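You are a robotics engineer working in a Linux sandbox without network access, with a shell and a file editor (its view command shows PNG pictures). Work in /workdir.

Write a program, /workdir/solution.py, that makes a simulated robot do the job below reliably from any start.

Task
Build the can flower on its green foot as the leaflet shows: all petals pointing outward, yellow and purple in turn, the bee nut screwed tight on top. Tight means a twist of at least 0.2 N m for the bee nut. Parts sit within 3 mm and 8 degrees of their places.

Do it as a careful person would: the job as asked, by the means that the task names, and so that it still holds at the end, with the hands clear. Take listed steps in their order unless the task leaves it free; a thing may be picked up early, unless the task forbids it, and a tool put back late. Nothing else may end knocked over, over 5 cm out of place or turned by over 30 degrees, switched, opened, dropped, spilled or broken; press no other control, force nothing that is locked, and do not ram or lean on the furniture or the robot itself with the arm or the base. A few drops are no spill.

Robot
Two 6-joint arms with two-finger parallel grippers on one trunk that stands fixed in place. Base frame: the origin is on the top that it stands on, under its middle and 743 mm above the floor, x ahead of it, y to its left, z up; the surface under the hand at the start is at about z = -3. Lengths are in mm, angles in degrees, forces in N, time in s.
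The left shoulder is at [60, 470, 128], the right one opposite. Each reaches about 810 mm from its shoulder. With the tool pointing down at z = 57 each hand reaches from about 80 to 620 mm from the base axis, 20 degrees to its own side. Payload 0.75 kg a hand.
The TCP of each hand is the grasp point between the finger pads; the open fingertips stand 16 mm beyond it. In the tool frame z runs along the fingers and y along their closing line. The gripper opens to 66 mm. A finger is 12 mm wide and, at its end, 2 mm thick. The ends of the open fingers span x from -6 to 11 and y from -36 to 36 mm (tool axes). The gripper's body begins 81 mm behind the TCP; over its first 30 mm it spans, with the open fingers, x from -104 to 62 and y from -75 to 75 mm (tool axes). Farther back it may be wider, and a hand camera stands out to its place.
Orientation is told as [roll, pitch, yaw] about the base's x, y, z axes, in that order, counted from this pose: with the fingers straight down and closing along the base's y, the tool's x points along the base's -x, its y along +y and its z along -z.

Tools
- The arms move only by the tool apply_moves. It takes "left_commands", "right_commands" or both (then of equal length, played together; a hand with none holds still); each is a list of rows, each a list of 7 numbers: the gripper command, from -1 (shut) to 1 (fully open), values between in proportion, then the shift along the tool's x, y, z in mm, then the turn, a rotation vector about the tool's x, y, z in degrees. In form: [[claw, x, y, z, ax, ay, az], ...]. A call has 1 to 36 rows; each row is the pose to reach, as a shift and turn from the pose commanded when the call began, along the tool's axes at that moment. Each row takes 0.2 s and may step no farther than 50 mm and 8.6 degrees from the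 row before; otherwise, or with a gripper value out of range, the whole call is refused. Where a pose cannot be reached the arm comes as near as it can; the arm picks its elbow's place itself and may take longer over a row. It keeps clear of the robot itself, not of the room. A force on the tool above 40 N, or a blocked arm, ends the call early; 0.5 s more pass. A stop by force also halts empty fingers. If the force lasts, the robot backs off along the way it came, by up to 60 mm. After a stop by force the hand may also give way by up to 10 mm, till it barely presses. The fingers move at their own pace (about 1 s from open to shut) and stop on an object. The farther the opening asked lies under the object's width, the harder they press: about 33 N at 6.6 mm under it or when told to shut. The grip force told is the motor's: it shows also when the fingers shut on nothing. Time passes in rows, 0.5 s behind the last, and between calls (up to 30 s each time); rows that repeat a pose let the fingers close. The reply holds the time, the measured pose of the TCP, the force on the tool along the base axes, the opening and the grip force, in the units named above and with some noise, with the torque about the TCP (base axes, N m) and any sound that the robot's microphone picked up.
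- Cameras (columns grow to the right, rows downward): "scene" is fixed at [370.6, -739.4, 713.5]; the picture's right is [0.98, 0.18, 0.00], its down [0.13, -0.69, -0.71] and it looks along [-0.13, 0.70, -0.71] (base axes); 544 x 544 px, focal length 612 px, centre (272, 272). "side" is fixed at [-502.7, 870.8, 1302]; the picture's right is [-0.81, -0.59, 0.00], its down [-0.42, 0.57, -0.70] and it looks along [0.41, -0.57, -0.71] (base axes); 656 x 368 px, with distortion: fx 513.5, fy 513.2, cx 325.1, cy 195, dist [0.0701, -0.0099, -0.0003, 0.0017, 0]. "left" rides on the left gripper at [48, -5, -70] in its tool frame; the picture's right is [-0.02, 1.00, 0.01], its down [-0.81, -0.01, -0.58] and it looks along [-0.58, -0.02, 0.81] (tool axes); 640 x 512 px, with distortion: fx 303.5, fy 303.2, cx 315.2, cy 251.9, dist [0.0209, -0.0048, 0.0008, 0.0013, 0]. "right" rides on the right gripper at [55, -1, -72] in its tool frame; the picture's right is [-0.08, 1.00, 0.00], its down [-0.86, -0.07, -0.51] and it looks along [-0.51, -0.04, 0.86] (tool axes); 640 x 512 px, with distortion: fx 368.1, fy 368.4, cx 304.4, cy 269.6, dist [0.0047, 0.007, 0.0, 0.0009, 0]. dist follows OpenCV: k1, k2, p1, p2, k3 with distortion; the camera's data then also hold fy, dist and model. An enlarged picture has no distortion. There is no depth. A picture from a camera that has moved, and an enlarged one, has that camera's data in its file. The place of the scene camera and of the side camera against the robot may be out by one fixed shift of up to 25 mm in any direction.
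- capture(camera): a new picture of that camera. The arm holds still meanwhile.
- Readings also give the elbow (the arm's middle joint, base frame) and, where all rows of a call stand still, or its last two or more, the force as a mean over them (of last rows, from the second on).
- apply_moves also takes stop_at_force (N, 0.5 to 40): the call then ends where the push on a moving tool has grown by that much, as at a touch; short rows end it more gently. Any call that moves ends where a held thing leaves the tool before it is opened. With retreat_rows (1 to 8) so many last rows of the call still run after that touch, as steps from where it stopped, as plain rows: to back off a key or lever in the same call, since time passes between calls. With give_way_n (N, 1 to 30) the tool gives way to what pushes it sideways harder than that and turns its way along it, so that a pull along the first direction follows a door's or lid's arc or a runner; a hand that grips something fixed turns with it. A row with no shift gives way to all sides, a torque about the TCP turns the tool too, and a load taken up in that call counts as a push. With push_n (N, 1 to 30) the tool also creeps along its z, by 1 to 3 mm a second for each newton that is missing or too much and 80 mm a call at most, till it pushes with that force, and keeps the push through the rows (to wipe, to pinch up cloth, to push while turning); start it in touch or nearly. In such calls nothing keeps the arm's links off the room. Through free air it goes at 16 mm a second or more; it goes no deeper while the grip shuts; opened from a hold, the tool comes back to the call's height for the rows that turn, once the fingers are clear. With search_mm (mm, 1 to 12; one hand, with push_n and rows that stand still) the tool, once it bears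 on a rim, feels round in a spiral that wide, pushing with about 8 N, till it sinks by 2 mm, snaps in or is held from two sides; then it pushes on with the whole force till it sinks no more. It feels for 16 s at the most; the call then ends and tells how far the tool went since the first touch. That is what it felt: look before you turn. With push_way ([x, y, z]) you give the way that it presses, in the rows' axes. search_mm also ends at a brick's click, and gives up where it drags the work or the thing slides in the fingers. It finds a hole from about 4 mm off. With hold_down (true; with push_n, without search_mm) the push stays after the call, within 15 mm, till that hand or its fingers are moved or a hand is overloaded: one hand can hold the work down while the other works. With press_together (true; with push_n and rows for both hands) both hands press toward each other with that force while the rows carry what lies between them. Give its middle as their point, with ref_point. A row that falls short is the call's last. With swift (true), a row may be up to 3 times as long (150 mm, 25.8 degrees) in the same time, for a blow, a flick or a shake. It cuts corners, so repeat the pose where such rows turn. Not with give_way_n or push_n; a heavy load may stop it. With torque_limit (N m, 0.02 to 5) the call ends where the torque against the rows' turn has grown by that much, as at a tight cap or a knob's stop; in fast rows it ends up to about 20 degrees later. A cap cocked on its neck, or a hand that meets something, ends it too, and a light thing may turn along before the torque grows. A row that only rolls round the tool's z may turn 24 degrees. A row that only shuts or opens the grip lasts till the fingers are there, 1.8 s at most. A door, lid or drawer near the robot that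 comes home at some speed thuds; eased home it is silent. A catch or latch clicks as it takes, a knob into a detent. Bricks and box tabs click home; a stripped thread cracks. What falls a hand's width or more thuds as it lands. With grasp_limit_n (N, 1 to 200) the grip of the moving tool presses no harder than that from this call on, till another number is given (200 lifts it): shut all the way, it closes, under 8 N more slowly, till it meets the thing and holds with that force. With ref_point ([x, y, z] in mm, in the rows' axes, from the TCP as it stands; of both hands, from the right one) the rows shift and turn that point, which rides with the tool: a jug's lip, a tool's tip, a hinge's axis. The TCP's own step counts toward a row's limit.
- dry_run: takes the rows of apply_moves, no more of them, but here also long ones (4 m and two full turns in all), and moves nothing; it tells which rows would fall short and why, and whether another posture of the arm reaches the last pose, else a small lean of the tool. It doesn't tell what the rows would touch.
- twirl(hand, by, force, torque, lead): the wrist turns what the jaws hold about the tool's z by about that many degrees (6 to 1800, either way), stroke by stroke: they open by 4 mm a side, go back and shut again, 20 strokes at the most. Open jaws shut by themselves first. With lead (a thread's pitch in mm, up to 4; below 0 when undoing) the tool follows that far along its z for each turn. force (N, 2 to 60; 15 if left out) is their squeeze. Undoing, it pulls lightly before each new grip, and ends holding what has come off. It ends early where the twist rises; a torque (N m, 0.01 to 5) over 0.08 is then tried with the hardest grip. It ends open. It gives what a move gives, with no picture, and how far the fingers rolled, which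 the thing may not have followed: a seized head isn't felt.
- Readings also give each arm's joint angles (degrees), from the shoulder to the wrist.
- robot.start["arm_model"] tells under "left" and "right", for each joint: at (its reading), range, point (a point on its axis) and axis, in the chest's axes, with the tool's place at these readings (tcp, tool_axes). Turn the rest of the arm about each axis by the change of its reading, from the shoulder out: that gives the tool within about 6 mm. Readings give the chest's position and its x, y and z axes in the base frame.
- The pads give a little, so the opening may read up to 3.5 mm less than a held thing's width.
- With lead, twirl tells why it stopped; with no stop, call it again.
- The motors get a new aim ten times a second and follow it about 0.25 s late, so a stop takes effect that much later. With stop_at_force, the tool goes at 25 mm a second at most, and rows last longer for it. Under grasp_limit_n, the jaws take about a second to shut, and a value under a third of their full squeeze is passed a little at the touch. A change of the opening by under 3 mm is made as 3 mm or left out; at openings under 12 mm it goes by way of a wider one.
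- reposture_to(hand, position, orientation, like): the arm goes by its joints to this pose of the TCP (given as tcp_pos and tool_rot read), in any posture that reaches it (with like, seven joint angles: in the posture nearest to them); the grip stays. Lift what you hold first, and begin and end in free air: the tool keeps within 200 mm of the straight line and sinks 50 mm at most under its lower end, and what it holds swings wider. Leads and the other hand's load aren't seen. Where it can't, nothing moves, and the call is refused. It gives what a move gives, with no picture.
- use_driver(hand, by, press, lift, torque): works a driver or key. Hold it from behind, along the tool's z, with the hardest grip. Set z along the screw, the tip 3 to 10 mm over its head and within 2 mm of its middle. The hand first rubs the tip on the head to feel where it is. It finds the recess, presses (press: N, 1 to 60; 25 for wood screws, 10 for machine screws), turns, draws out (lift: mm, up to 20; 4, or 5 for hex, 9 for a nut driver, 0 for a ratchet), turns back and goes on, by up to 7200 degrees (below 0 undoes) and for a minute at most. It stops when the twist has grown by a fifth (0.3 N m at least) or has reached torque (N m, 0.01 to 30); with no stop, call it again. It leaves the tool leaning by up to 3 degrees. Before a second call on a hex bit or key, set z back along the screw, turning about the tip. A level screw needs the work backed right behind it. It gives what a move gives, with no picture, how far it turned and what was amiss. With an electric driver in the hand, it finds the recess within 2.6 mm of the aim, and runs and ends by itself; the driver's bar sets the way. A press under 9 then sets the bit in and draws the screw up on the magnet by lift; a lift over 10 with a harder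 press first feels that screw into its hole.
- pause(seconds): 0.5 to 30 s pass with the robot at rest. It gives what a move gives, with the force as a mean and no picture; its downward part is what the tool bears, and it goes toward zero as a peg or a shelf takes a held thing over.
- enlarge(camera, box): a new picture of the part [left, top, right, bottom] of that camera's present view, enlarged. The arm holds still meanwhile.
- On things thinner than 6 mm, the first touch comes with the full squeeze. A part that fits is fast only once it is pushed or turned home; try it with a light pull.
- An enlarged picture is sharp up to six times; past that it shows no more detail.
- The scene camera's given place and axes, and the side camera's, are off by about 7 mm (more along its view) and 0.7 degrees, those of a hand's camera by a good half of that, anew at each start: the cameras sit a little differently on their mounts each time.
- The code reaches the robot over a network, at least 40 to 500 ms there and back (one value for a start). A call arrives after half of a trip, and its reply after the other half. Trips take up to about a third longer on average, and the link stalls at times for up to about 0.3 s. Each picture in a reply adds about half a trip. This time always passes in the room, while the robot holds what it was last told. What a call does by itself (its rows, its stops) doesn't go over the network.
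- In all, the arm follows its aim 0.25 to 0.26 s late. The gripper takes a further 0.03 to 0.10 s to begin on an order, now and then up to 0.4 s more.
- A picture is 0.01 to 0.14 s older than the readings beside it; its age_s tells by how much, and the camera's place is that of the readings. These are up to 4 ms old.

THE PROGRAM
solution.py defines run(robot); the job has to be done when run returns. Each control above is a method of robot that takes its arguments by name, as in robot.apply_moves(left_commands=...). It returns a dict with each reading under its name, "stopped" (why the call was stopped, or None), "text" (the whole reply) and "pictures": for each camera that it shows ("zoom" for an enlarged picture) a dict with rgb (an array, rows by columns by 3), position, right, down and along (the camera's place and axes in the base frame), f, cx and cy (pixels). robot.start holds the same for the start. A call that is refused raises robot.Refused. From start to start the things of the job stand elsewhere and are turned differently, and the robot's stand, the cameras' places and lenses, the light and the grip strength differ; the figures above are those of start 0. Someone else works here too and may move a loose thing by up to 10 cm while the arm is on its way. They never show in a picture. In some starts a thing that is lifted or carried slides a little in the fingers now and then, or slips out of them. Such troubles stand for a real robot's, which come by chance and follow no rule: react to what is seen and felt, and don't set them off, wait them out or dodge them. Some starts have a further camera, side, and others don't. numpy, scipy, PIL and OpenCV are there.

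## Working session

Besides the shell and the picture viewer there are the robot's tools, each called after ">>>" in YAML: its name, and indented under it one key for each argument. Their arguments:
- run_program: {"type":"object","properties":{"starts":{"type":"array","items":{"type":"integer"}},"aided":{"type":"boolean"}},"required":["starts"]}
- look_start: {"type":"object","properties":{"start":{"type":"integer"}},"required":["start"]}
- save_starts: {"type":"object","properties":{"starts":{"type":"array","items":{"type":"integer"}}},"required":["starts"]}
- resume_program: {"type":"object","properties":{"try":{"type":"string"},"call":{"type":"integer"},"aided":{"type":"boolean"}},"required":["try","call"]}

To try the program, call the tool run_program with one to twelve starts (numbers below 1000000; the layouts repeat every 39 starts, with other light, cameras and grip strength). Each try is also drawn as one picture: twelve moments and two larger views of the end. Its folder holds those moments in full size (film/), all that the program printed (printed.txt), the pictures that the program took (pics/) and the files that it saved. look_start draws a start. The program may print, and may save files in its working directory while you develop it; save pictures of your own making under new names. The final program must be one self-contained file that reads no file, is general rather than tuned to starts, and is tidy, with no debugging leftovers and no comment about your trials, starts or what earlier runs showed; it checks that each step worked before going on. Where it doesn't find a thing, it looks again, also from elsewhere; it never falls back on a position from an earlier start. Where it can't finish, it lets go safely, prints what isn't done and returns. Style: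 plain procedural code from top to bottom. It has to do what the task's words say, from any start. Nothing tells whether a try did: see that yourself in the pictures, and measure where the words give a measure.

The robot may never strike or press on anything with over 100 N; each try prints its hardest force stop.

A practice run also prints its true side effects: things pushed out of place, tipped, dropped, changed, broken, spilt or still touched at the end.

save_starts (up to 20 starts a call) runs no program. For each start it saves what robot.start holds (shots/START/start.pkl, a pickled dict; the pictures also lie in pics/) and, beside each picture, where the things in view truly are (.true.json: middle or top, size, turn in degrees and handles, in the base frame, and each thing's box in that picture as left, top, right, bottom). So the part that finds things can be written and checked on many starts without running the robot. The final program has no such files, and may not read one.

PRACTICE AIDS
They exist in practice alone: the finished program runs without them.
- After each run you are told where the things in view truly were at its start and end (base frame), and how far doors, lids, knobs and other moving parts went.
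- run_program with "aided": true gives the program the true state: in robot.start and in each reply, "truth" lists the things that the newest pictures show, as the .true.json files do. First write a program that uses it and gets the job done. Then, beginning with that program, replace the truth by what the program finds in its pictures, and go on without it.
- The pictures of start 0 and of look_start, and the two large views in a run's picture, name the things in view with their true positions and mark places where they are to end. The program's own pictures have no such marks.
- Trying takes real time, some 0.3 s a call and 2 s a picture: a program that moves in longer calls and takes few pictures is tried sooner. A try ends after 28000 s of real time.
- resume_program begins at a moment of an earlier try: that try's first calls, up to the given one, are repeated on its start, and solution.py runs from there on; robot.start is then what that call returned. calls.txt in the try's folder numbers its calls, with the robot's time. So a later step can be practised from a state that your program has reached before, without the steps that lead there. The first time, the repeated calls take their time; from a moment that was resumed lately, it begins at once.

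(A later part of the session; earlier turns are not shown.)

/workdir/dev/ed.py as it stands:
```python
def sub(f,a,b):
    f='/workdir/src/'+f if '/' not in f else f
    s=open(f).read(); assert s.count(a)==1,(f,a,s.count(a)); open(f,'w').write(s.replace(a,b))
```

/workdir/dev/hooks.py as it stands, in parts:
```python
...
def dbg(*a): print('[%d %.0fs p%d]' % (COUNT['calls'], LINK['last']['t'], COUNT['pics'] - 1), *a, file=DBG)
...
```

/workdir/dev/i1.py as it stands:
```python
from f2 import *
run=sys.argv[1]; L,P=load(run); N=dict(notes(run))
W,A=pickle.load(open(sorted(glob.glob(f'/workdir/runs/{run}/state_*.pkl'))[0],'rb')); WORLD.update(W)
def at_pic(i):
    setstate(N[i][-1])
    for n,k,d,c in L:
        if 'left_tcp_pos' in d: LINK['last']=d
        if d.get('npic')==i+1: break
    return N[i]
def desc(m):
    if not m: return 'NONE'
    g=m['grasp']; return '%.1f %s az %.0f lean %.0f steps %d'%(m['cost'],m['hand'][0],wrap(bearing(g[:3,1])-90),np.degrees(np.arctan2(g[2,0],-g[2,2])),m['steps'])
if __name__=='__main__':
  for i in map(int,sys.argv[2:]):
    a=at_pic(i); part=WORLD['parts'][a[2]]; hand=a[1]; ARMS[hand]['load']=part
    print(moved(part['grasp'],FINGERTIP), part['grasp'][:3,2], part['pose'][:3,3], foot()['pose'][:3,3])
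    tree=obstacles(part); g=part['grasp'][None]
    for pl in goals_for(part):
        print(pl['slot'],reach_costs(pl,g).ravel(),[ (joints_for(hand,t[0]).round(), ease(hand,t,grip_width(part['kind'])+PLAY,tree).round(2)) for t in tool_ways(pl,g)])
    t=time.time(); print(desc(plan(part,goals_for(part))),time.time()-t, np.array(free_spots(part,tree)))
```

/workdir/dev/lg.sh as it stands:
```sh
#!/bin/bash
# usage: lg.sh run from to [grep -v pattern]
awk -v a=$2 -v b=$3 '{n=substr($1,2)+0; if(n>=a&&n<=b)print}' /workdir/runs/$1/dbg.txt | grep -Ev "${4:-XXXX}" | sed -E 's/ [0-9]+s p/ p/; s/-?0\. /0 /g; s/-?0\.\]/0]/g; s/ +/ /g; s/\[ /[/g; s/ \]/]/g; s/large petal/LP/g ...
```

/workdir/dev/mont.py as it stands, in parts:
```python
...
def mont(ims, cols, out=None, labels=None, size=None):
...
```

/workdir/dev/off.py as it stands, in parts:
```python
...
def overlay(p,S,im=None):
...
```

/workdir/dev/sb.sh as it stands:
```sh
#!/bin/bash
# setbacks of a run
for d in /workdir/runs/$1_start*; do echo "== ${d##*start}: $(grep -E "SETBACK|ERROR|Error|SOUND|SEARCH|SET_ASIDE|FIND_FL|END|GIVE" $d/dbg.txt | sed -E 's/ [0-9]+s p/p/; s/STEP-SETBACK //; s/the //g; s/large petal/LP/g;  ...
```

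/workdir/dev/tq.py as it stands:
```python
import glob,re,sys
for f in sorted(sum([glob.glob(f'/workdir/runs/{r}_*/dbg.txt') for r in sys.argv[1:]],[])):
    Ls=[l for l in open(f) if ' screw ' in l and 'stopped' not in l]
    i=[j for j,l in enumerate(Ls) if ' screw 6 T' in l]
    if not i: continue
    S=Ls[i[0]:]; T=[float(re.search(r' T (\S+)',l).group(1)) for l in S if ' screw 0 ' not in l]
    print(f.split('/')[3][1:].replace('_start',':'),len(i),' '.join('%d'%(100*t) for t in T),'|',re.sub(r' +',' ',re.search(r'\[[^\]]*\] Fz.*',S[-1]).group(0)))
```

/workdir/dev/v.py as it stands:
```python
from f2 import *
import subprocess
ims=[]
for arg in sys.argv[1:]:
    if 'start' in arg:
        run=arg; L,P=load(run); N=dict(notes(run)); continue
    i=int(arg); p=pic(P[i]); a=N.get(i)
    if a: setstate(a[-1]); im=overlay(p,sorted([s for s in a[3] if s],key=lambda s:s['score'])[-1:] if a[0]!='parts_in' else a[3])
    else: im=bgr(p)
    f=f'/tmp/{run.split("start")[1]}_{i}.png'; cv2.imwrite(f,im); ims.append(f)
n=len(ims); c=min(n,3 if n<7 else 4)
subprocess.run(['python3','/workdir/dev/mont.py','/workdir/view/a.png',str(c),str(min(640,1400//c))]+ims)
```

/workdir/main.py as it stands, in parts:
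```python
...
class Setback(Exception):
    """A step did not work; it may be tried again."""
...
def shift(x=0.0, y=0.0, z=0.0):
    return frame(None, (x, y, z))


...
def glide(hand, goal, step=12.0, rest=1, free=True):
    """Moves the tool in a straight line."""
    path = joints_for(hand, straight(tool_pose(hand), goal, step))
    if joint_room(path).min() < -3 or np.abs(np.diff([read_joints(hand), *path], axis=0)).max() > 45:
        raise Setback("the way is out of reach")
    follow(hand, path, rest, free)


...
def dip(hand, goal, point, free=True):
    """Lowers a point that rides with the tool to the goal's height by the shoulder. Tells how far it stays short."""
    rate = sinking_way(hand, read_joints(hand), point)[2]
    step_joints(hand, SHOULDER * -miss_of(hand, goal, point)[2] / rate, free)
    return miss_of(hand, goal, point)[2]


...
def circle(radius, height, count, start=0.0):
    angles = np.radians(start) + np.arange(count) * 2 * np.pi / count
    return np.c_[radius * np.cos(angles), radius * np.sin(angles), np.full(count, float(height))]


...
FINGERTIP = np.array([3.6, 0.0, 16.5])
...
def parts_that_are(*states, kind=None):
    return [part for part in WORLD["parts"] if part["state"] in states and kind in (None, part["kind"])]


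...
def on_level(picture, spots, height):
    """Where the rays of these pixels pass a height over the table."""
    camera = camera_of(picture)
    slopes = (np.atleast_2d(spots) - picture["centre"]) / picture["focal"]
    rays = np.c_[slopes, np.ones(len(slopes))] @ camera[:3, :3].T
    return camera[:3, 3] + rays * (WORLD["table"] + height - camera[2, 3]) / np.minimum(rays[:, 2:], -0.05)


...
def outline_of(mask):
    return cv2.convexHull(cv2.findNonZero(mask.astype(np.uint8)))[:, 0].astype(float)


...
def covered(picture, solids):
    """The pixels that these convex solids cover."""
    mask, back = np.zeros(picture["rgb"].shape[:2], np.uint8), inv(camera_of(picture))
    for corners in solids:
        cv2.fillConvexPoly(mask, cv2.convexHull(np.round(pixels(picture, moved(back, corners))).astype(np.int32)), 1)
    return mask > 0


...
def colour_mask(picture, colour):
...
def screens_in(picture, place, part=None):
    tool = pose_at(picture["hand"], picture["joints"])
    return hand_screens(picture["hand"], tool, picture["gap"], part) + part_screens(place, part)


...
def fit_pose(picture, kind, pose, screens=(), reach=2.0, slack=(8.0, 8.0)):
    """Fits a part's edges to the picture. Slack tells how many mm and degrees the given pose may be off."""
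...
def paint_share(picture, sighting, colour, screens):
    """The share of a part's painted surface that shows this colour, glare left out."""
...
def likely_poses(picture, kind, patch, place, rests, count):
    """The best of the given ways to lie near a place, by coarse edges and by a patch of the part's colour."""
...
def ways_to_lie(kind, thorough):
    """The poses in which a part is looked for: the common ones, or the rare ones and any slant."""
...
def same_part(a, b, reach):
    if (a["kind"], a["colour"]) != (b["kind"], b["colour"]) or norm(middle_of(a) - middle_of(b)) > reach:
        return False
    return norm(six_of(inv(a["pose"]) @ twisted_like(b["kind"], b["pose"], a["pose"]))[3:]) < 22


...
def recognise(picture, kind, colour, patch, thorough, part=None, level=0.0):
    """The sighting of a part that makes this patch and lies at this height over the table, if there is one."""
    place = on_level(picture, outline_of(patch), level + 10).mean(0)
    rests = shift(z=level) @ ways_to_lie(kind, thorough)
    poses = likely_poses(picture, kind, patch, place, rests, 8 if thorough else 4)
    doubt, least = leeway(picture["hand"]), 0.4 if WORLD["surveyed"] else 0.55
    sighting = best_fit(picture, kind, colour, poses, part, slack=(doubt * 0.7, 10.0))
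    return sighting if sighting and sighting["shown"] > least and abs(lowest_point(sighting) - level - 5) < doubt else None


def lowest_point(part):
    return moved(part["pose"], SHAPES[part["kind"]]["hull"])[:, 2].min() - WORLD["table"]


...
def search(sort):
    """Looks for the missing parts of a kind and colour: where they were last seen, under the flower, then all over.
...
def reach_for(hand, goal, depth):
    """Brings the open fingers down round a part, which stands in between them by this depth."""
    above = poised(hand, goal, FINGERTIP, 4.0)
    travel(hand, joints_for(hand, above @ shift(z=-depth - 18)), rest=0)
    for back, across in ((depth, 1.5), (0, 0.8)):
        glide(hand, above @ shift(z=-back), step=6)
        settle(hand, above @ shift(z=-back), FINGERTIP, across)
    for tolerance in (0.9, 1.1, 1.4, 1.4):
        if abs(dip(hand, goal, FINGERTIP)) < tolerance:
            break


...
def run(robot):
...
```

```bash
cd /workdir; dev/sb.sh 050 | cut -c1-170; python3 dev/tq.py 050
```

```text
== 40: [947p341] END [] 0 [0.42] 
== 41: [216p158] SET_ASIDE left [235p161] SET_ASIDE left [347p187] LP has slid in fingers [582p255] small disc has slid in fingers [592p258] stopped in row 4 (left hand):
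== 42: [238p178] SET_ASIDE left [257p181] SET_ASIDE left [272p184] SET_ASIDE left [324p195] arm does not settle [642p275] SP is not held well [644p275] SP has slipped [65
== 43: [233p172] SET_ASIDE left [252p175] SET_ASIDE left [319p188] stopped in row 5 (left hand): held thing left tool; commande [321p188] large disc has slipped [333p197]
== 44: [580p342] LP did not go in [599p345] LP did not go in [643p355] LP did not go in [722p381] small disc is not where it was [738p395] SEARCH ('small disc', 'wood') [
== 45: [220p161] SET_ASIDE left [236p164] SET_ASIDE left [256p167] SET_ASIDE left [274p170] SET_ASIDE left [348p185] SET_ASIDE left [933p330] flower has been moved [951p3
== 46: [224p170] SET_ASIDE right [244p173] SET_ASIDE left [261p176] SET_ASIDE left [282p181] leaves did not go in [702p290] SP did not go in [918p343] END [] 0 [0.46] 
== 47: [231p167] SET_ASIDE left [946p330] stopped in row 2 (left hand): force on tool passed its limit [989p340] END [] 0 [0.51] 
== 48: [245p173] SET_ASIDE left [655p281] SP did not go in [688p288] stopped in row 7 (left hand): held thing left tool; commande [690p288] SP has slipped [714p306] SEARC
== 92: [220p163] SET_ASIDE left [380p205] LP is not where it was [388p211] SEARCH ('LP', 'yellow') [906p337] stopped in row 1 (left hand): force on tool passed its limit 
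50:40 1 2 4 23 30 34 42 | [ 1.8 1.7 -0.4] Fz 31.0 gap 17.6 rise 1.4
50:41 1 28 35 44 | [-0.6 -0. -0.3] Fz 23.9 gap 16.7 rise 0.8
50:42 1 28 39 40 | [ 0.7 0.6 -0.4] Fz 23.3 gap 17.8 rise 1.0
50:43 1 16 20 14 32 31 45 | [ 2.5 1.4 -0. ] Fz 22.0 gap 16.6 rise 2.2
50:44 1 31 38 45 | [ 0.2 0. -0.4] Fz 27.7 gap 19.6 rise 1.3
50:45 1 46 | [-0.1 0.1 -1.3] Fz 15.9 gap 18.4 rise 1.0
50:46 1 35 46 | [-0.3 -0.4 -0.2] Fz 16.3 gap 16.8 rise 1.5
50:47 3 15 25 34 24 25 33 34 28 24 22 1 -9 -8 19 21 9 15 19 19 19 36 18 -10 17 22 21 38 51 | [-2. -2.4 -0.3] Fz 24.5 gap 16.3 rise 1.2
50:92 2 28 24 27 36 35 39 41 | [ 1. 2.8 -0. ] Fz 23.5 gap 16.2 rise 0.5
```

View /workdir/runs/050_start48/film.png

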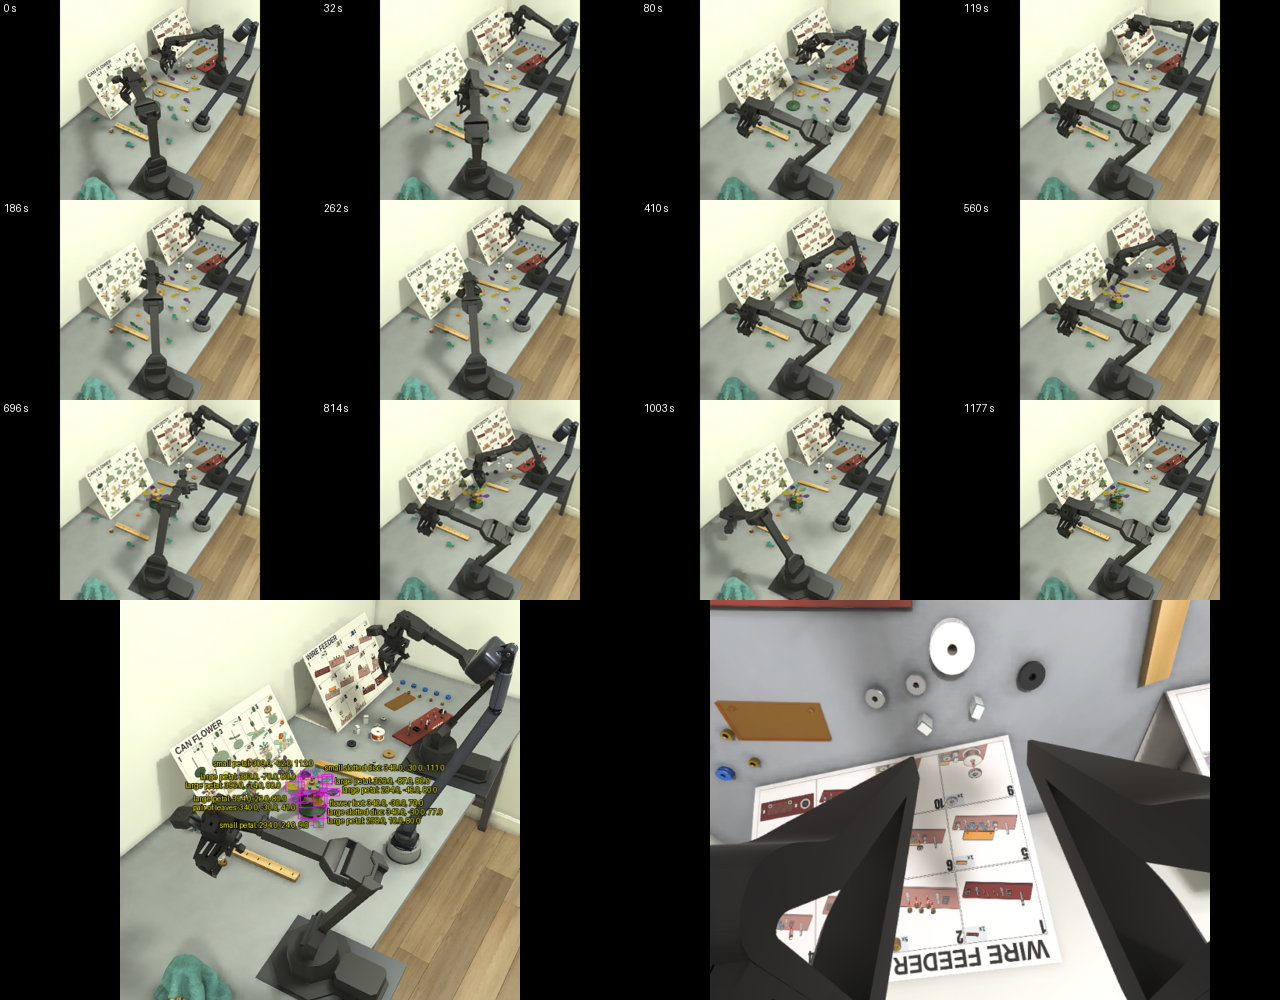

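```bash
cd /workdir && dev/lg.sh 050_start48 655 900 'settle|dip|past|tip' | cut -c1-190 | awk 'NR<45 || /SETBACK|SEARCH|MOVE|parts_in|LOOK_FOR/' | head -110
```

```text
[655 p281] STEP-SETBACK the SP did not go in
[655 p281] MOVE SP teal held [155. 32. 7.] tilt 1 2.5 r az 180 lean -0 steps 1 3
[657 p282] look_at small disc T [0.96/0.78] [0.3 -0.1 0.2] [0.1 -0.1 -0.4]
[659 p283] in_hand T [0.96/0.74] gap 10.1 [-0.1 0.1 0] [-0.6 -0.8 0.1]
[670 p284] push [0.2 -0.1 1.] [10.9, 19.1, 2.3]
[671 p285] in_hand T [0.96/0.74] gap 10.1 [-0.2 0 0] [-0.3 -1.5 0.1]
[675 p286] look_at SP T [0.87/1.00] [0.3 0 0.5] [-0.3 -0.4 -0.2]
[675 p286] MOVE SP teal loose [135. 200 7.] tilt 0 0.9 l az -165 lean 16 steps 1 5
[678 p287] look_at SP T [0.88/1.00] [0.5 0.1 -0.2] [-0.4 -0.3 0.2]
[687 p288] in_hand T [0.92/0.72] gap 9.8 [0.2 0.2 0] [0.6 -0.3 0.3]
[687 p288] MOVE SP teal held [136. 200 7.] tilt 0 0.2 l az -165 lean 17 steps 1 5
[688 p288] STOPPED apply_moves stopped in row 7 (left hand): the held thing left the tool; the commanded pose is now the measured one
[688 p288] STEP-SETBACK stopped in row 7 (left hand): the held thing left the tool; the commanded pose is now the measured one
[690 p288] NOTE_SLIP left the SP has slipped out of the fingers calls 2
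[690 p288] STEP-SETBACK the SP has slipped out of the fingers
[693 p289] look_at small disc T [0.92/0.74] [0.3 -0.6 0] [0 0 -0.6]
[698 p291] parts_in [318. 31. 7.] 52 [(SP, teal, 0.64)] 2.4
[714 p306] LOOK_FOR [(np.float64(0.896551724137931), array([364.17, -37.49, 112.69]))]
[714 p306] SEARCH (SP, teal) None calls 24
[714 p306] MOVE SP teal loose [364. -37. 113.] tilt 0 0.0 r az -180 lean -0 steps 1 5
[717 p307] look_at SP T [0.91/0.83] [0.1 1.3 0.5] [-0.3 -0.6 0]
[731 p308] in_hand T [0.91/0.74] gap 10.1 [-0.1 0.1 0.4] [-0.1 0.1 -0.2]
[731 p308] MOVE SP teal held [364. -36. 113.] tilt 1 0.0 r az 180 lean -1 steps 1 5
[733 p309] look_at small disc T [0.92/0.71] [0.1 0.4 -0.1] [0.1 -0.2 0.8]
[735 p310] in_hand T [0.94/0.74] gap 10.1 [0 0 0] [0.1 0 0]
[750 p311] push [-0.4 0.2 0.3] [0.7, 0.1, 7.7]
[751 p312] in_hand T [0.91/0.72] gap 10.1 [0.1 0 0] [0 0.6 0]
[755 p313] look_at SP T [0.85/1.00] [-0.3 0.4 0.5] [0.2 -0.8 -0.1]
[755 p313] MOVE SP teal loose [598. 262. 8.] tilt 1 8.8 l az 60 lean 35 steps 1 2
[758 p314] look_at SP T [0.88/1.00] [-0.1 0.1 1.4] [0.2 0.7 -0.3]
[769 p314] STEP-SETBACK the SP is not held well
[771 p314] NOTE_SLIP left the SP has slipped out of the fingers calls 2
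[771 p314] STEP-SETBACK the SP has slipped out of the fingers
[796 p337] parts_in [622. 240 7.] 5 [(SP, teal, 0.95)] 0.2
[797 p338] SEARCH (SP, teal) None calls 26
[797 p338] MOVE SP teal loose [283. 344. 8.] tilt 1 0.2 l az 0 lean 8 steps 1 4
[799 p339] look_at SP T [0.86/1.00] [0.4 0.2 0.4] [0 0.1 0]
[808 p340] in_hand T [0.90/0.45] gap 9.8 [-0.5 0.7 0.5] [-2.8 -0.2 -0.4]
[808 p340] MOVE SP teal held [284. 344. 8.] tilt 1 0.0 l az -0 lean 8 steps 1 4
[810 p341] look_at small disc T [0.88/0.71] [0.6 -2.3 -0.6] [-0.1 0.2 -1.8]
[812 p342] in_hand T [0.82/0.45, 0.82/0.45] gap 9.8 [-0.1 0 0.1] [0.1 -0.2 0]
[817 p343] push [0.1 -0.7 0.2] [9.0, -20.7, 3.6]
[818 p344] in_hand T [0.89/0.32] gap 9.8 [-0.7 -0.1 0.4] [0.6 -2.6 -0.3]
[822 p345] look_at SP T [0.89/0.94] [-0.1 -0.4 0.4] [-0.3 -0.2 0.5]
[822 p345] STEP-SETBACK there is no way to get a SP to its place
[822 p345] STEP-SETBACK there is no way to get a SP to its place
[822 p345] STEP-SETBACK there is no way to get a SP to its place
[822 p345] STEP-SETBACK the SP is not where it was
[827 p348] parts_in [483. 320 7.] 17 [(bee, brass, 0.69)] 0.0
[831 p352] parts_in [622. 240 7.] 5 [(SP, teal, 0.90)] 0.2
[831 p352] SEARCH (SP, teal) None calls 9
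[831 p352] STEP-SETBACK there is no way to get a SP to its place
[831 p352] STEP-SETBACK there is no way to get a SP to its place
[831 p352] STEP-SETBACK there is no way to get a SP to its place
[831 p352] STEP-SETBACK there is no way to get a SP to its place
[831 p352] STEP-SETBACK the SP is not where it was
[839 p359] parts_in [622. 240 7.] 4 [(SP, teal, 0.93)] 0.2
[839 p359] SEARCH (SP, teal) None calls 8
[839 p359] STEP-SETBACK there is no way to get a SP to its place
[839 p359] STEP-SETBACK there is no way to get a SP to its place
[839 p359] STEP-SETBACK there is no way to get a SP to its place
[839 p359] STEP-SETBACK there is no way to get a SP to its place
[839 p359] STEP-SETBACK the SP is not where it was
[843 p362] parts_in [483. 320 7.] 16 [(bee, brass, 0.69)] 0.1
[846 p365] parts_in [623. 240 7.] 5 [(SP, teal, 0.93)] 0.2
[846 p365] SEARCH (SP, teal) None calls 7
[846 p365] STEP-SETBACK there is no way to get a SP to its place
[846 p365] STEP-SETBACK there is no way to get a SP to its place
[846 p365] STEP-SETBACK there is no way to get a SP to its place
[846 p365] STEP-SETBACK there is no way to get a SP to its place
[846 p365] STEP-SETBACK the SP is not where it was
[849 p367] parts_in [611. 237. 7.] 75 [(SP, teal, 0.93)] 0.2
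[853 p371] SEARCH (SP, teal) None calls 7
[853 p371] STEP-SETBACK there is no way to get a SP to its place
[853 p371] STEP-SETBACK there is no way to get a SP to its place
[853 p371] STEP-SETBACK there is no way to get a SP to its place
[853 p371] STEP-SETBACK there is no way to get a SP to its place
[853 p371] STEP-SETBACK the SP is not where it was
[859 p376] parts_in [623. 241. 7.] 5 [(SP, teal, 0.92)] 0.2
[859 p376] SEARCH (SP, teal) None calls 6
[859 p376] STEP-SETBACK there is no way to get a SP to its place
[859 p376] STEP-SETBACK there is no way to get a SP to its place
[859 p376] STEP-SETBACK there is no way to get a SP to its place
[859 p376] STEP-SETBACK there is no way to get a SP to its place
[859 p376] STEP-SETBACK the SP is not where it was
[867 p383] parts_in [623. 240 7.] 4 [(SP, teal, 0.91)] 0.2
[872 p387] parts_in [482. 317. 7.] 14 [(bee, brass, 0.73)] 0.1
[877 p391] parts_in [483. 316. 7.] 17 [(bee, brass, 0.64)] 0.1
[882 p396] parts_in [623. 240 7.] 5 [(SP, teal, 0.92)] 0.2
[882 p396] SEARCH (SP, teal) None calls 23
[882 p396] STEP-SETBACK there is no way to get a SP to its place
[882 p396] STEP-SETBACK there is no way to get a SP to its place
[882 p396] STEP-SETBACK there is no way to get a SP to its place
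[882 p396] STEP-SETBACK there is no way to get a SP to its place
[882 p396] STEP-SETBACK the SP is not where it was
```

```bash
cd /workdir && cat dev/p4.py && sed -n 14,45p src/70_planning.py
```

```text
from i3 import *
def why(p):
    kind=p['kind']; G,own=grasps_for(kind)
    pl=dict(pose=p['pose'],rises=(max(.3-lowest_point(p),0),16.),cost=0.); c=reach_costs(pl,G)
    print(p['pose'][:3,3],p['pose'][:3,2],round(lowest_point(p),1),np.isfinite(c).sum(1),start_costs(p,G,own).min())
    tree=obstacles(p); R=[]
    for h,i in zip(*np.where(np.isfinite(c))):
        t=np.concatenate(tool_ways(pl,G[i:i+1])); m,r=arm_balls(HANDS[h],t,grip_width(kind)+PLAY); e=ball_room(m,r,tree,12.)/np.minimum(1.2+.35*r,6); k=np.unravel_index(e.argmin(),e.shape)
        R.append((e.min(),desc(dict(cost=own[i],hand=HANDS[h],grasp=G[i],steps=0)),m[k].round(),r[k[1]].round(1)))
    for r in sorted(R,key=lambda r:-r[0])[:3]: print('   ',round(r[0],2),*r[1:])
    t=time.time(); print(desc(plan(p,goals_for(p)+(meeting_places(p) if is_awkward(p) else []))),round(time.time()-t,1))
if __name__=='__main__':
    a=at_pic(int(sys.argv[2]))
    for s in a[3]:
        take_in(s); why([p for p in parts_that_are('loose') if same_part(p,s,12)][0])
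    drawmap('/workdir/view/a.png')
    return GRIPS[kind][0] * WORLD["scale"]


def grasp_of(azimuth, lean, short):
    """The tool's pose in a part's frame, with the fingertips' lower corners beside its origin."""
    side = -1 if lean < 0 else 1
    corner = FINGERTIP - [side * finger_section(0)[0], 0, 0]
    return turn("z", azimuth) @ shift(side * short) @ turn("y", 180 + lean) @ shift(*-corner)


def knob_height(kind, grasp):
    """How low the fingertips can take a petal's knob and still be clear of its blade and of the disc."""
    rim = [[x * half, side * (gap / 2 + setback), -back] for back in (0, 3, 7, 12, 20) for side in (-1, 1)
           for half, setback, thickness in [finger_section(back)] for x in np.linspace(-1, 1, 7)
           for gap in (grip_width(kind), grip_width(kind) + PLAY + 2 * thickness)]
    x, y, z = moved(grasp, FINGERTIP + rim).T
    return max(3.3, (1.8 + 0.25 * x - z)[(x > 0) & (np.abs(y) < 2.5 + 0.5 * x)].max(initial=0))


def petal_grasps(kind, azimuth, lean, short):
    """Grasps of a petal, with their costs: by its knob, by its tab, and by the faces of its blade."""
    grasp, grasps = grasp_of(azimuth, lean, short), []
    height = knob_height(kind, grasp)
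    contact = height + max(short, 0) * np.tan(np.radians(abs(lean)))
    if contact < 8.2 * WORLD["scale"]:
        cost = (lean / 32) ** 2 + 0.35 * (contact - 3.3) ** 2 + 3 * np.sin(np.radians(azimuth)) ** 4 + 4 * (abs(lean) > 40)
        grasps.append((shift(z=height + np.clip((7 - contact) / 2.5, 0, 1.2)) @ grasp, cost))
    if azimuth % 180 == 90 and abs(lean) < 60:
        by_tab = grasp_of(azimuth, lean, min(short, 90 / max(abs(lean), 1) - 1))
        grasps.append((turn("x", 180) @ shift(z=1.6) @ by_tab, 2.0))
    if azimuth % 180 == 0 and abs(lean) < 40:
        widest = BLADE_ROOT @ shift(0.6 * BLADE_LENGTH[kind])
```

```bash
cd /workdir/dev && export OMP_NUM_THREADS=1 && ./lg.sh 050_start48 755 771 'zzz' | cut -c1-150; python3 p4.py 050_start48 337; cp ../view/a.png ../view/b.png; python3 v.py 050_start48 290 291 306 314 336 337
```

```text
[755 p313] look_at SP T [0.85/1.00] [-0.3 0.4 0.5] [0.2 -0.8 -0.1]
[755 p313] MOVE SP teal loose [598. 262. 8.] tilt 1 8.8 l az 60 lean 35 steps 1 2
[758 p314] look_at SP T [0.88/1.00] [-0.1 0.1 1.4] [0.2 0.7 -0.3]
[761 p314] settle 1.5 1 [0.1 1.6 -0.2] [0.3 -0.4 1.2]
[763 p314] settle 0.8 1 [-0.3 1.3 -0.4] [0.1 0.7 0.3]
[764 p314] dip 4.3 [0.2 0.4 2.]
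[765 p314] dip 2.0 [0 0.4 1.2]
[766 p314] dip 1.2 [-0.3 0.4 2.5]
[767 p314] dip 2.5 [-0.3 0.5 2.1]
[769 p314] STEP-SETBACK the SP is not held well
[771 p314] NOTE_SLIP left the SP has slipped out of the fingers calls 2
[771 p314] STEP-SETBACK the SP has slipped out of the fingers
[623.2  238.2   12.26] [ 0.03 -0.   -1.  ] 3.6 [14  0] inf
    -1.35 2.0 l az -90 lean 126 steps 0 [605. 288. 172.] 44.0
    -1.65 2.0 l az 90 lean -135 steps 0 [636. 260.  54.] 7.8
    -2.26 2.0 l az 90 lean -145 steps 0 [624. 246. 144.] 19.0
NONE 2.2
```

View /workdir/view/a.png

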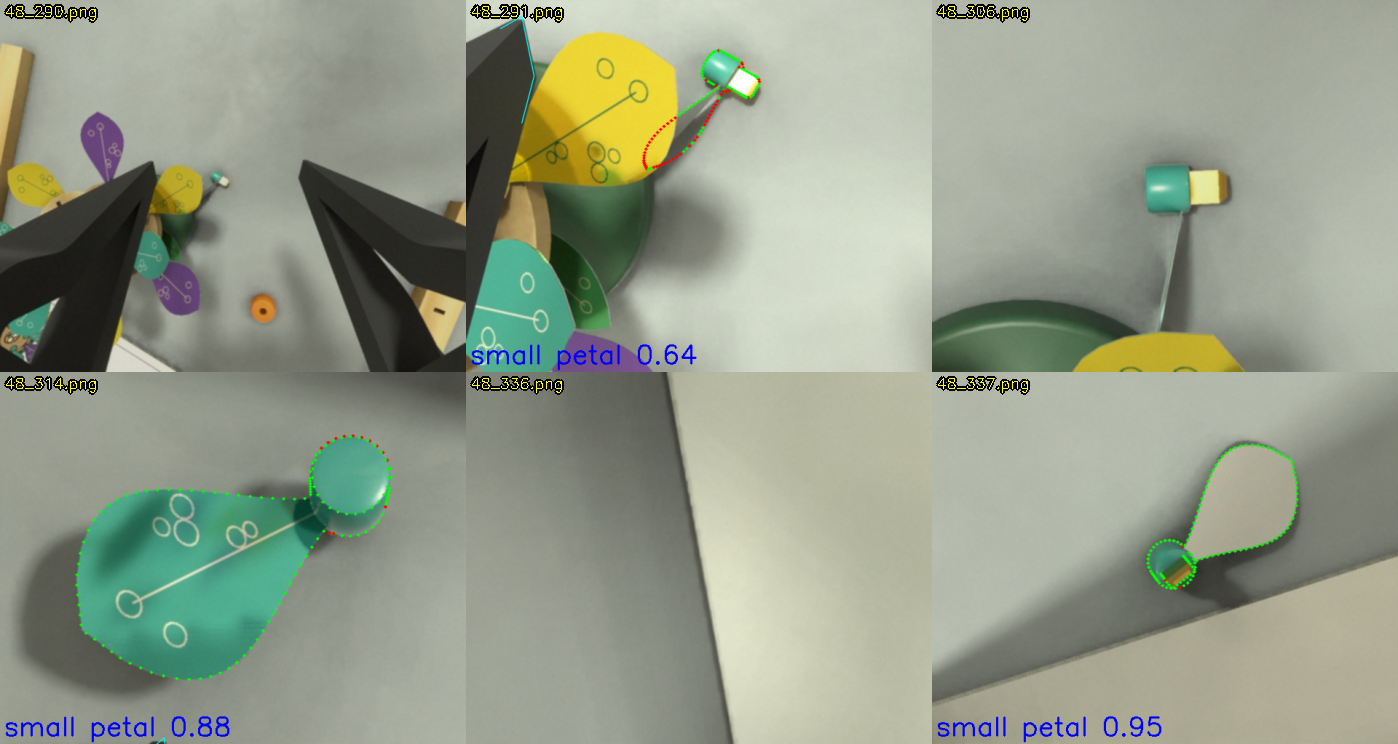

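View /workdir/view/b.png

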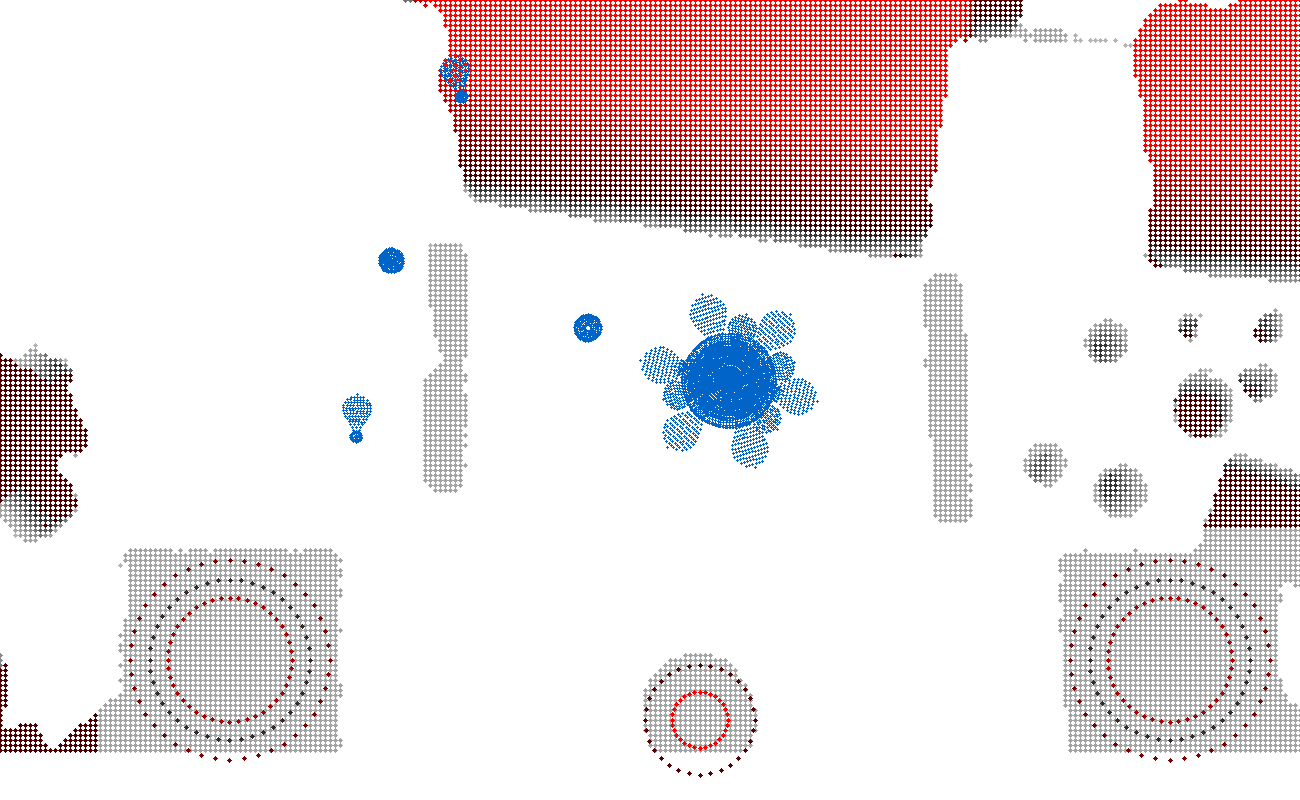

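```bash
cd /workdir && cat > dev/q1.py <<'EOF'
import re,glob,numpy as np
R=[]
for f in sorted(glob.glob('/workdir/runs/0[345]*/dbg.txt')):
    if int(f.split('/')[-2][:3])<38: continue
    L=open(f).read().split('\n')
    for i,l in enumerate(L):
        m=re.search(r'MOVE (.*?) (\w+) loose \[(.*?)\] tilt (\d+) \S+ (\w) az (\S+) lean (\S+)',l)
        if not m: continue
        d=[];out='';sl=None
        for k in L[i+1:i+16]:
            if 'MOVE' in k: break
            n=re.search(r'dip\s+(\S+) \[(.*?)\]',k)
            if n: d.append(float(n.group(2).split()[2]))
            if 'not held' in k: out='FAIL'
            if 'SETBACK' in k: break
            n=re.search(r'in_hand.*gap \S+ \[(.*?)\] \[(.*?)\]',k)
            if n: sl=np.linalg.norm([float(x) for x in n.group(2).split()]); break
        if d: R.append((f.split('/')[-2],m.group(1),m.group(3),int(m.group(4)),m.group(5),float(m.group(6)),float(m.group(7)),d,out,sl))
print(len(R),np.bincount([len(r[7]) for r in R]))
for n in range(3):
    a=np.array([r[7][n:n+2] for r in R if len(r[7])>n+1]); print(n,len(a),a.mean(0).round(2),a.std(0).round(2),np.polyfit(a[:,0],a[:,1],1).round(2))
print('first',np.mean([r[7][0] for r in R]),np.std([r[7][0] for r in R]))
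for r in R:
    if r[8] or abs(r[7][-1])>1.4: print(*r)
P=[r for r in R if 'petal' in r[1] and r[3]<30]
for lo,hi in ((0,20),(20,40),(40,70),(70,91)):
    for l0,l1 in ((0,20),(20,30),(30,40),(40,90)):
        S=[r for r in P if lo<=abs((r[5]+90)%180-90)<hi and l0<=abs(r[6])<l1]
        if S: print('az',lo,'lean',l0,len(S),sum(bool(r[8]) for r in S),np.percentile([r[9] for r in S if r[9] is not None] or [0],[50,90]).round(1))
EOF
python3 dev/q1.py
```

```text
1331 [  0 849 260 134  88]
0 482 [0.46 0.14] [1.62 1.44] [ 0.33 -0.02]
1 222 [0.28 0.2 ] [2.01 1.54] [0.44 0.08]
2 88 [0.47 0.16] [2.2 1.8] [ 0.45 -0.05]
first 0.16769346356123216 1.074900033418492
038_start10 spacer 408. -29.   0. 0 r 120.0 -0.0 [-1.8, -1.4, -3.0, -1.9]  0.223606797749979
038_start10 small petal 463. -96.  10. 1 r 30.0 -0.0 [1.7, -0.4] FAIL None
038_start11 large petal 403. -59.  -0. 89 l -105.0 -65.0 [3.4, -0.8] FAIL None
038_start11 large petal 417. -68.   1. 90 l 75.0 65.0 [-1.6, 1.8, 3.2, 2.5] FAIL None
038_start11 large petal 160. -99.   4. 23 l -180.0 -0.0 [2.1, -3.7, -2.7, -1.7]  4.141255848169731
038_start11 small petal 410. 112.   3. 0 l -150.0 -0.0 [1.9, 1.1, 2.3, 2.3]  1.1224972160321824
038_start13 large petal  357. -162.    4. 23 r 0.0 -0.0 [-3.1, -2.0, -1.5, -2.2]  0.7348469228349533
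038_start13 spacer 142.  22.  -6. 0 r 15.0 -0.0 [1.3, 1.2, -1.6, -3.1]  0.1
038_start13 small petal 490. 101.   3. 0 l 15.0 8.0 [1.1, 3.8, 2.1, 2.3]  0.0
038_start7 small petal 488. -49.   5. 0 r 30.0 8.0 [-2.9, 0.7] FAIL None
038_start7 bead  367. -288.   -4. 0 r 105.0 -0.0 [1.7, 1.7, 1.7, 1.7]  1.4560219778561034
038_start9 small petal 598. 262.   8. 1 l 30.0 35.0 [1.3, -1.5, -1.5, 1.9]  1.5652475842498528
039_start14 large petal 381.  17.   2. 23 l -15.0 -16.0 [2.8, 1.8, -2.7, -2.2]  2.4103941586387903
039_start14 small petal 449.  79.   3. 178 r -90.0 126.0 [-2.1, -2.6, -2.1, 2.8]  1.0295630140987
039_start14 bee 612. 299.  -7. 0 l 120.0 -0.0 [2.0, 1.4, 2.9, 2.5]  0.806225774829855
039_start15 leaves 473. -27.  -2. 0 r 150.0 16.0 [1.7, 2.9, 2.9, 2.9]  0.9
039_start21 small petal 335. 371.   4. 90 l -105.0 -54.0 [0.9, 0.8] FAIL None
039_start21 small petal 177.  55.   6. 1 l -30.0 8.0 [-1.6, -2.4, -2.0, -2.0]  4.144876355212541
041_start15 small petal 425. 353.   6. 0 l 30.0 35.0 [-1.1, -1.4, -1.7, -1.5]  0.3741657386773941
041_start15 small petal 90. 78.  7. 0 r -180.0 -0.0 [-1.6, -1.9, -2.2, 1.5]  2.6
041_start26 bead 399.  82.  -3. 0 l 0.0 -0.0 [1.3, -1.5, -2.1, 3.1]  0.31622776601683794
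041_start38 large petal 542.   1.   0. 23 r -135.0 35.0 [-3.3, 1.2, 2.4, -3.0]  4.534313619501853
047_start32 large petal  394. -137.    5. 23 r -180.0 -0.0 [-2.1, -2.5, -2.5, -2.4]  1.0295630140987
047_start36 leaves 453.   2.  -0. 0 l 15.0 16.0 [-2.2, -1.5, -1.5, -3.0]  0.8774964387392122
047_start36 small petal 390.  81.   9. 0 l 30.0 8.0 [-1.2, -0.0] FAIL None
047_start36 small petal 391.  95.   6. 90 l 90.0 -90.0 [-1.2, -2.5, -2.5, -2.5]  7.327346040688948
048_start15 small petal 90. 78.  6. 0 r -180.0 -0.0 [1.2, 1.3, -1.8, -1.9]  1.044030650891055
048_start22 large petal 243. -15.  10. 23 l 0.0 -0.0 [1.1, -2.2, -2.4, -1.7]  3.6837480912787726
048_start22 large disc 400. 207.   0. 0 l 0.0 -0.0 [1.0, -2.2, -1.7, -1.5]  0.5656854249492381
048_start31 large petal  457. -133.    4. 22 r -180.0 16.0 [1.8, -1.8, -2.1, 2.4]  2.5099800796022267
048_start31 large petal  554. -281.    4. 23 r -165.0 16.0 [2.1, 2.6, 2.6, 1.9]  1.1090536506409419
048_start34 small petal 173.  92.   8. 0 r 15.0 -8.0 [1.4, 3.8, 3.0, 1.9]  1.1224972160321824
048_start34 small petal 247. 236.   8. 1 l -15.0 -8.0 [1.9, 1.9, 1.8, 1.8]  4.007492981902776
048_start37 large petal  178. -157.    4. 23 l -180.0 -0.0 [-1.0, 1.2, 1.8, 3.3]  1.7349351572897473
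049_start79 large petal  214. -126.    8. 23 l 0.0 -35.0 [2.0, 2.5, 2.2, 4.2] FAIL None
049_start79 large petal  201. -132.    8. 91 r 90.0 126.0 [2.4, 2.4, 2.3, 2.3]  None
049_start81 large petal 224. -83.  10. 22 l 0.0 -0.0 [1.5, -4.6, -4.6, -2.4]  1.445683229480096
049_start81 dome 385.  19.  10. 180 r -90.0 -145.0 [1.6, -2.8, -2.7, -2.4]  6.210475022089695
049_start92 large petal 380.  18.   3. 22 l -15.0 -16.0 [-3.0, -1.8, 2.4, -1.8]  4.5793012567421245
050_start41 dome 362.  -9.  -1. 0 r 60.0 -25.0 [-1.0, -2.4, -1.8, -2.0]  0.2
050_start42 large petal 224. -83.  10. 23 l 0.0 -0.0 [2.8, 1.8, 2.5, 1.7]  4.980963762164908
050_start42 large petal  105. -114.   11. 22 l -180.0 -0.0 [-1.0, -2.3, -2.7, -2.5]  1.4422205101855958
050_start42 small petal 653. 298.  12. 1 l 75.0 35.0 [4.5, 4.5, 4.5, 4.6] FAIL None
050_start42 dome 450. -75.   1. 0 r 45.0 -8.0 [1.1, 1.6, 2.1, 2.4]  0.5385164807134505
050_start43 bead 459.  41. -10. 0 l 150.0 8.0 [1.7, 3.5, 1.4, 2.2]  0.8602325267042628
050_start45 large petal  157. -142.    7. 23 l -180.0 -0.0 [-1.2, 1.4, -2.3, -2.7]  0.8602325267042626
050_start46 bead  367. -288.   -5. 0 r 45.0 -0.0 [1.6, 1.5, 1.5, 1.7]  0.6708203932499369
050_start46 large petal 463.  71.   5. 22 l 0.0 -0.0 [1.7, 3.0, 2.2, -1.6]  0.3464101615137755
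050_start48 small petal 396. 282.   4. 90 l -90.0 -90.0 [1.7, 1.7, 1.6, 1.6]  0.6557438524302001
050_start48 small petal 598. 262.   8. 1 l 60.0 35.0 [2.0, 1.2, 2.5, 2.1] FAIL None
az 0 lean 0 575 0 [1.5 3.3]
az 0 lean 20 18 0 [1.5 2.3]
az 0 lean 30 14 1 [2.  4.2]
az 0 lean 40 7 0 [1.8 5.1]
az 20 lean 0 30 3 [1.3 2.8]
az 20 lean 20 10 0 [1.3 3.8]
az 20 lean 30 5 0 [1.1 1.5]
az 20 lean 40 1 0 [1.4 1.4]
az 40 lean 0 1 0 [0.6 0.6]
az 40 lean 30 5 1 [3.3 5.4]
az 40 lean 40 1 0 [0.1 0.1]
az 70 lean 20 2 0 [1.1 1.2]
az 70 lean 30 3 1 [1.3 2. ]
```

```bash
cd /workdir/dev && export OMP_NUM_THREADS=1 && cat > /tmp/e.py <<'EOF'
from ed import sub
sub('60_survey.py','''    return sighting if sighting and sighting["shown"] > least and abs(lowest_point(sighting) - level - 5) < doubt else None
''','''    if not sighting or any(same_part(built, sighting, 12) for built in parts_that_are("built")):
        return None
    return sighting if sighting["shown"] > least and abs(lowest_point(sighting) - level - 5) < doubt else None
''')
sub('70_planning.py','''        cost = (lean / 32) ** 2 + 0.35 * (contact - 3.3) ** 2 + 3 * np.sin(np.radians(azimuth)) ** 4 + 4 * (abs(lean) > 40)
''','''        over_blade = min(24 * np.sin(np.radians(azimuth)) ** 4, 3)
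        cost = (lean / 32) ** 2 + 0.35 * (contact - 3.3) ** 2 + over_blade + 4 * (abs(lean) > 40)
''')
sub('80_handling.py','''    for tolerance in (0.9, 1.1, 1.4, 1.4):
        if abs(dip(hand, goal, FINGERTIP)) < tolerance:
            break
''','''    aim = 0.0
    for tolerance in (0.9, 1.0, 1.1, 1.2, 1.3, 1.5, 1.8, 2.2):
        short = dip(hand, shift(z=aim) @ goal, FINGERTIP) + aim
        if abs(short) < tolerance:
            return
        aim = np.clip(0.7 * aim - 0.4 * short, -2, 2)
    glide(hand, above @ shift(z=-depth - 18), step=6)
    raise Setback("the fingers do not get down round the part")
''')
EOF
python3 - < /tmp/e.py; cd .. && dev/build.sh; cd dev; cat > q2.py <<'EOF'
from i1 import *
import main, subprocess
ims=[]
for i in map(int,sys.argv[2:]):
    j=min(k for k in N if k>=i); at_pic(291); p=pic(P[i]); pt=np.array([284,36,4.])
    paint=colour_mask(p,'teal')&covered(p,[pt+circle(25,0,20)])
    if not paint.any(): print(i,'none'); continue
    for th in (False,True):
        place=on_level(p,outline_of(paint),10).mean(0)
        poses=likely_poses(p,'small petal',paint,place,ways_to_lie('small petal',th),8 if th else 4); sc=screens_in(p,pt)
        S=[fit_pose(p,'small petal',q,sc,slack=(8.4,10.)) for q in poses]; S=[fit_pose(p,'small petal',s['pose'],sc,1.2,slack=(8.4,10.)) for s in S]
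        print(i,[(round(float(s['score']),2),round(float(s['shown']),2),s['pose'][2,:3].round(1).tolist(),round(float(lowest_point(s))),round(float(paint_share(p,s,'teal',sc)),2)) for s in S if s['score']>.45])
        im=overlay(p,[max(S,key=lambda s:s['score'])]); cv2.imwrite(f'/tmp/f2_{len(ims)}.png',im); ims.append(f'/tmp/f2_{len(ims)}.png')
n=len(ims); c=min(n,2); subprocess.run(['python3','/workdir/dev/mont.py','/workdir/view/a.png',str(c),str(min(640,1500//c))]+ims)
EOF
python3 q2.py 050_start48 291 306
```

```text
291 [(0.45, 0.75, [-0.0, -0.1, -1.0], -4, 0.48), (0.56, 0.64, [0.1, 0.1, -1.0], -1, 0.67)]
291 [(0.63, 0.8, [0.7, 0.7, 0.2], 5, 0.74), (0.66, 0.79, [0.1, 1.0, -0.3], -5, 0.74), (0.54, 0.71, [0.9, 0.5, -0.0], -2, 0.87), (0.54, 0.9, [-0.4, 0.9, -0.2], -22, 0.79), (0.52, 0.69, [0.8, 0.7, 0.0], 1, 0.69)]
306 [(0.85, 0.82, [-0.0, 1.0, -0.1], -17, 0.91)]
306 [(0.54, 1.0, [-0.7, 0.7, -0.2], -7, 0.81), (0.49, 0.8, [0.2, 0.9, -0.3], -4, 0.85), (0.8, 0.84, [-0.2, 1.0, -0.1], -19, 0.91), (0.69, 0.8, [0.2, 1.0, -0.1], -6, 0.89), (0.51, 1.0, [1.0, 0.2, -0.0], -6, 0.84), (0.67, 0.82, [0.8, 0.6, -0.1], -5, 0.9)]
```

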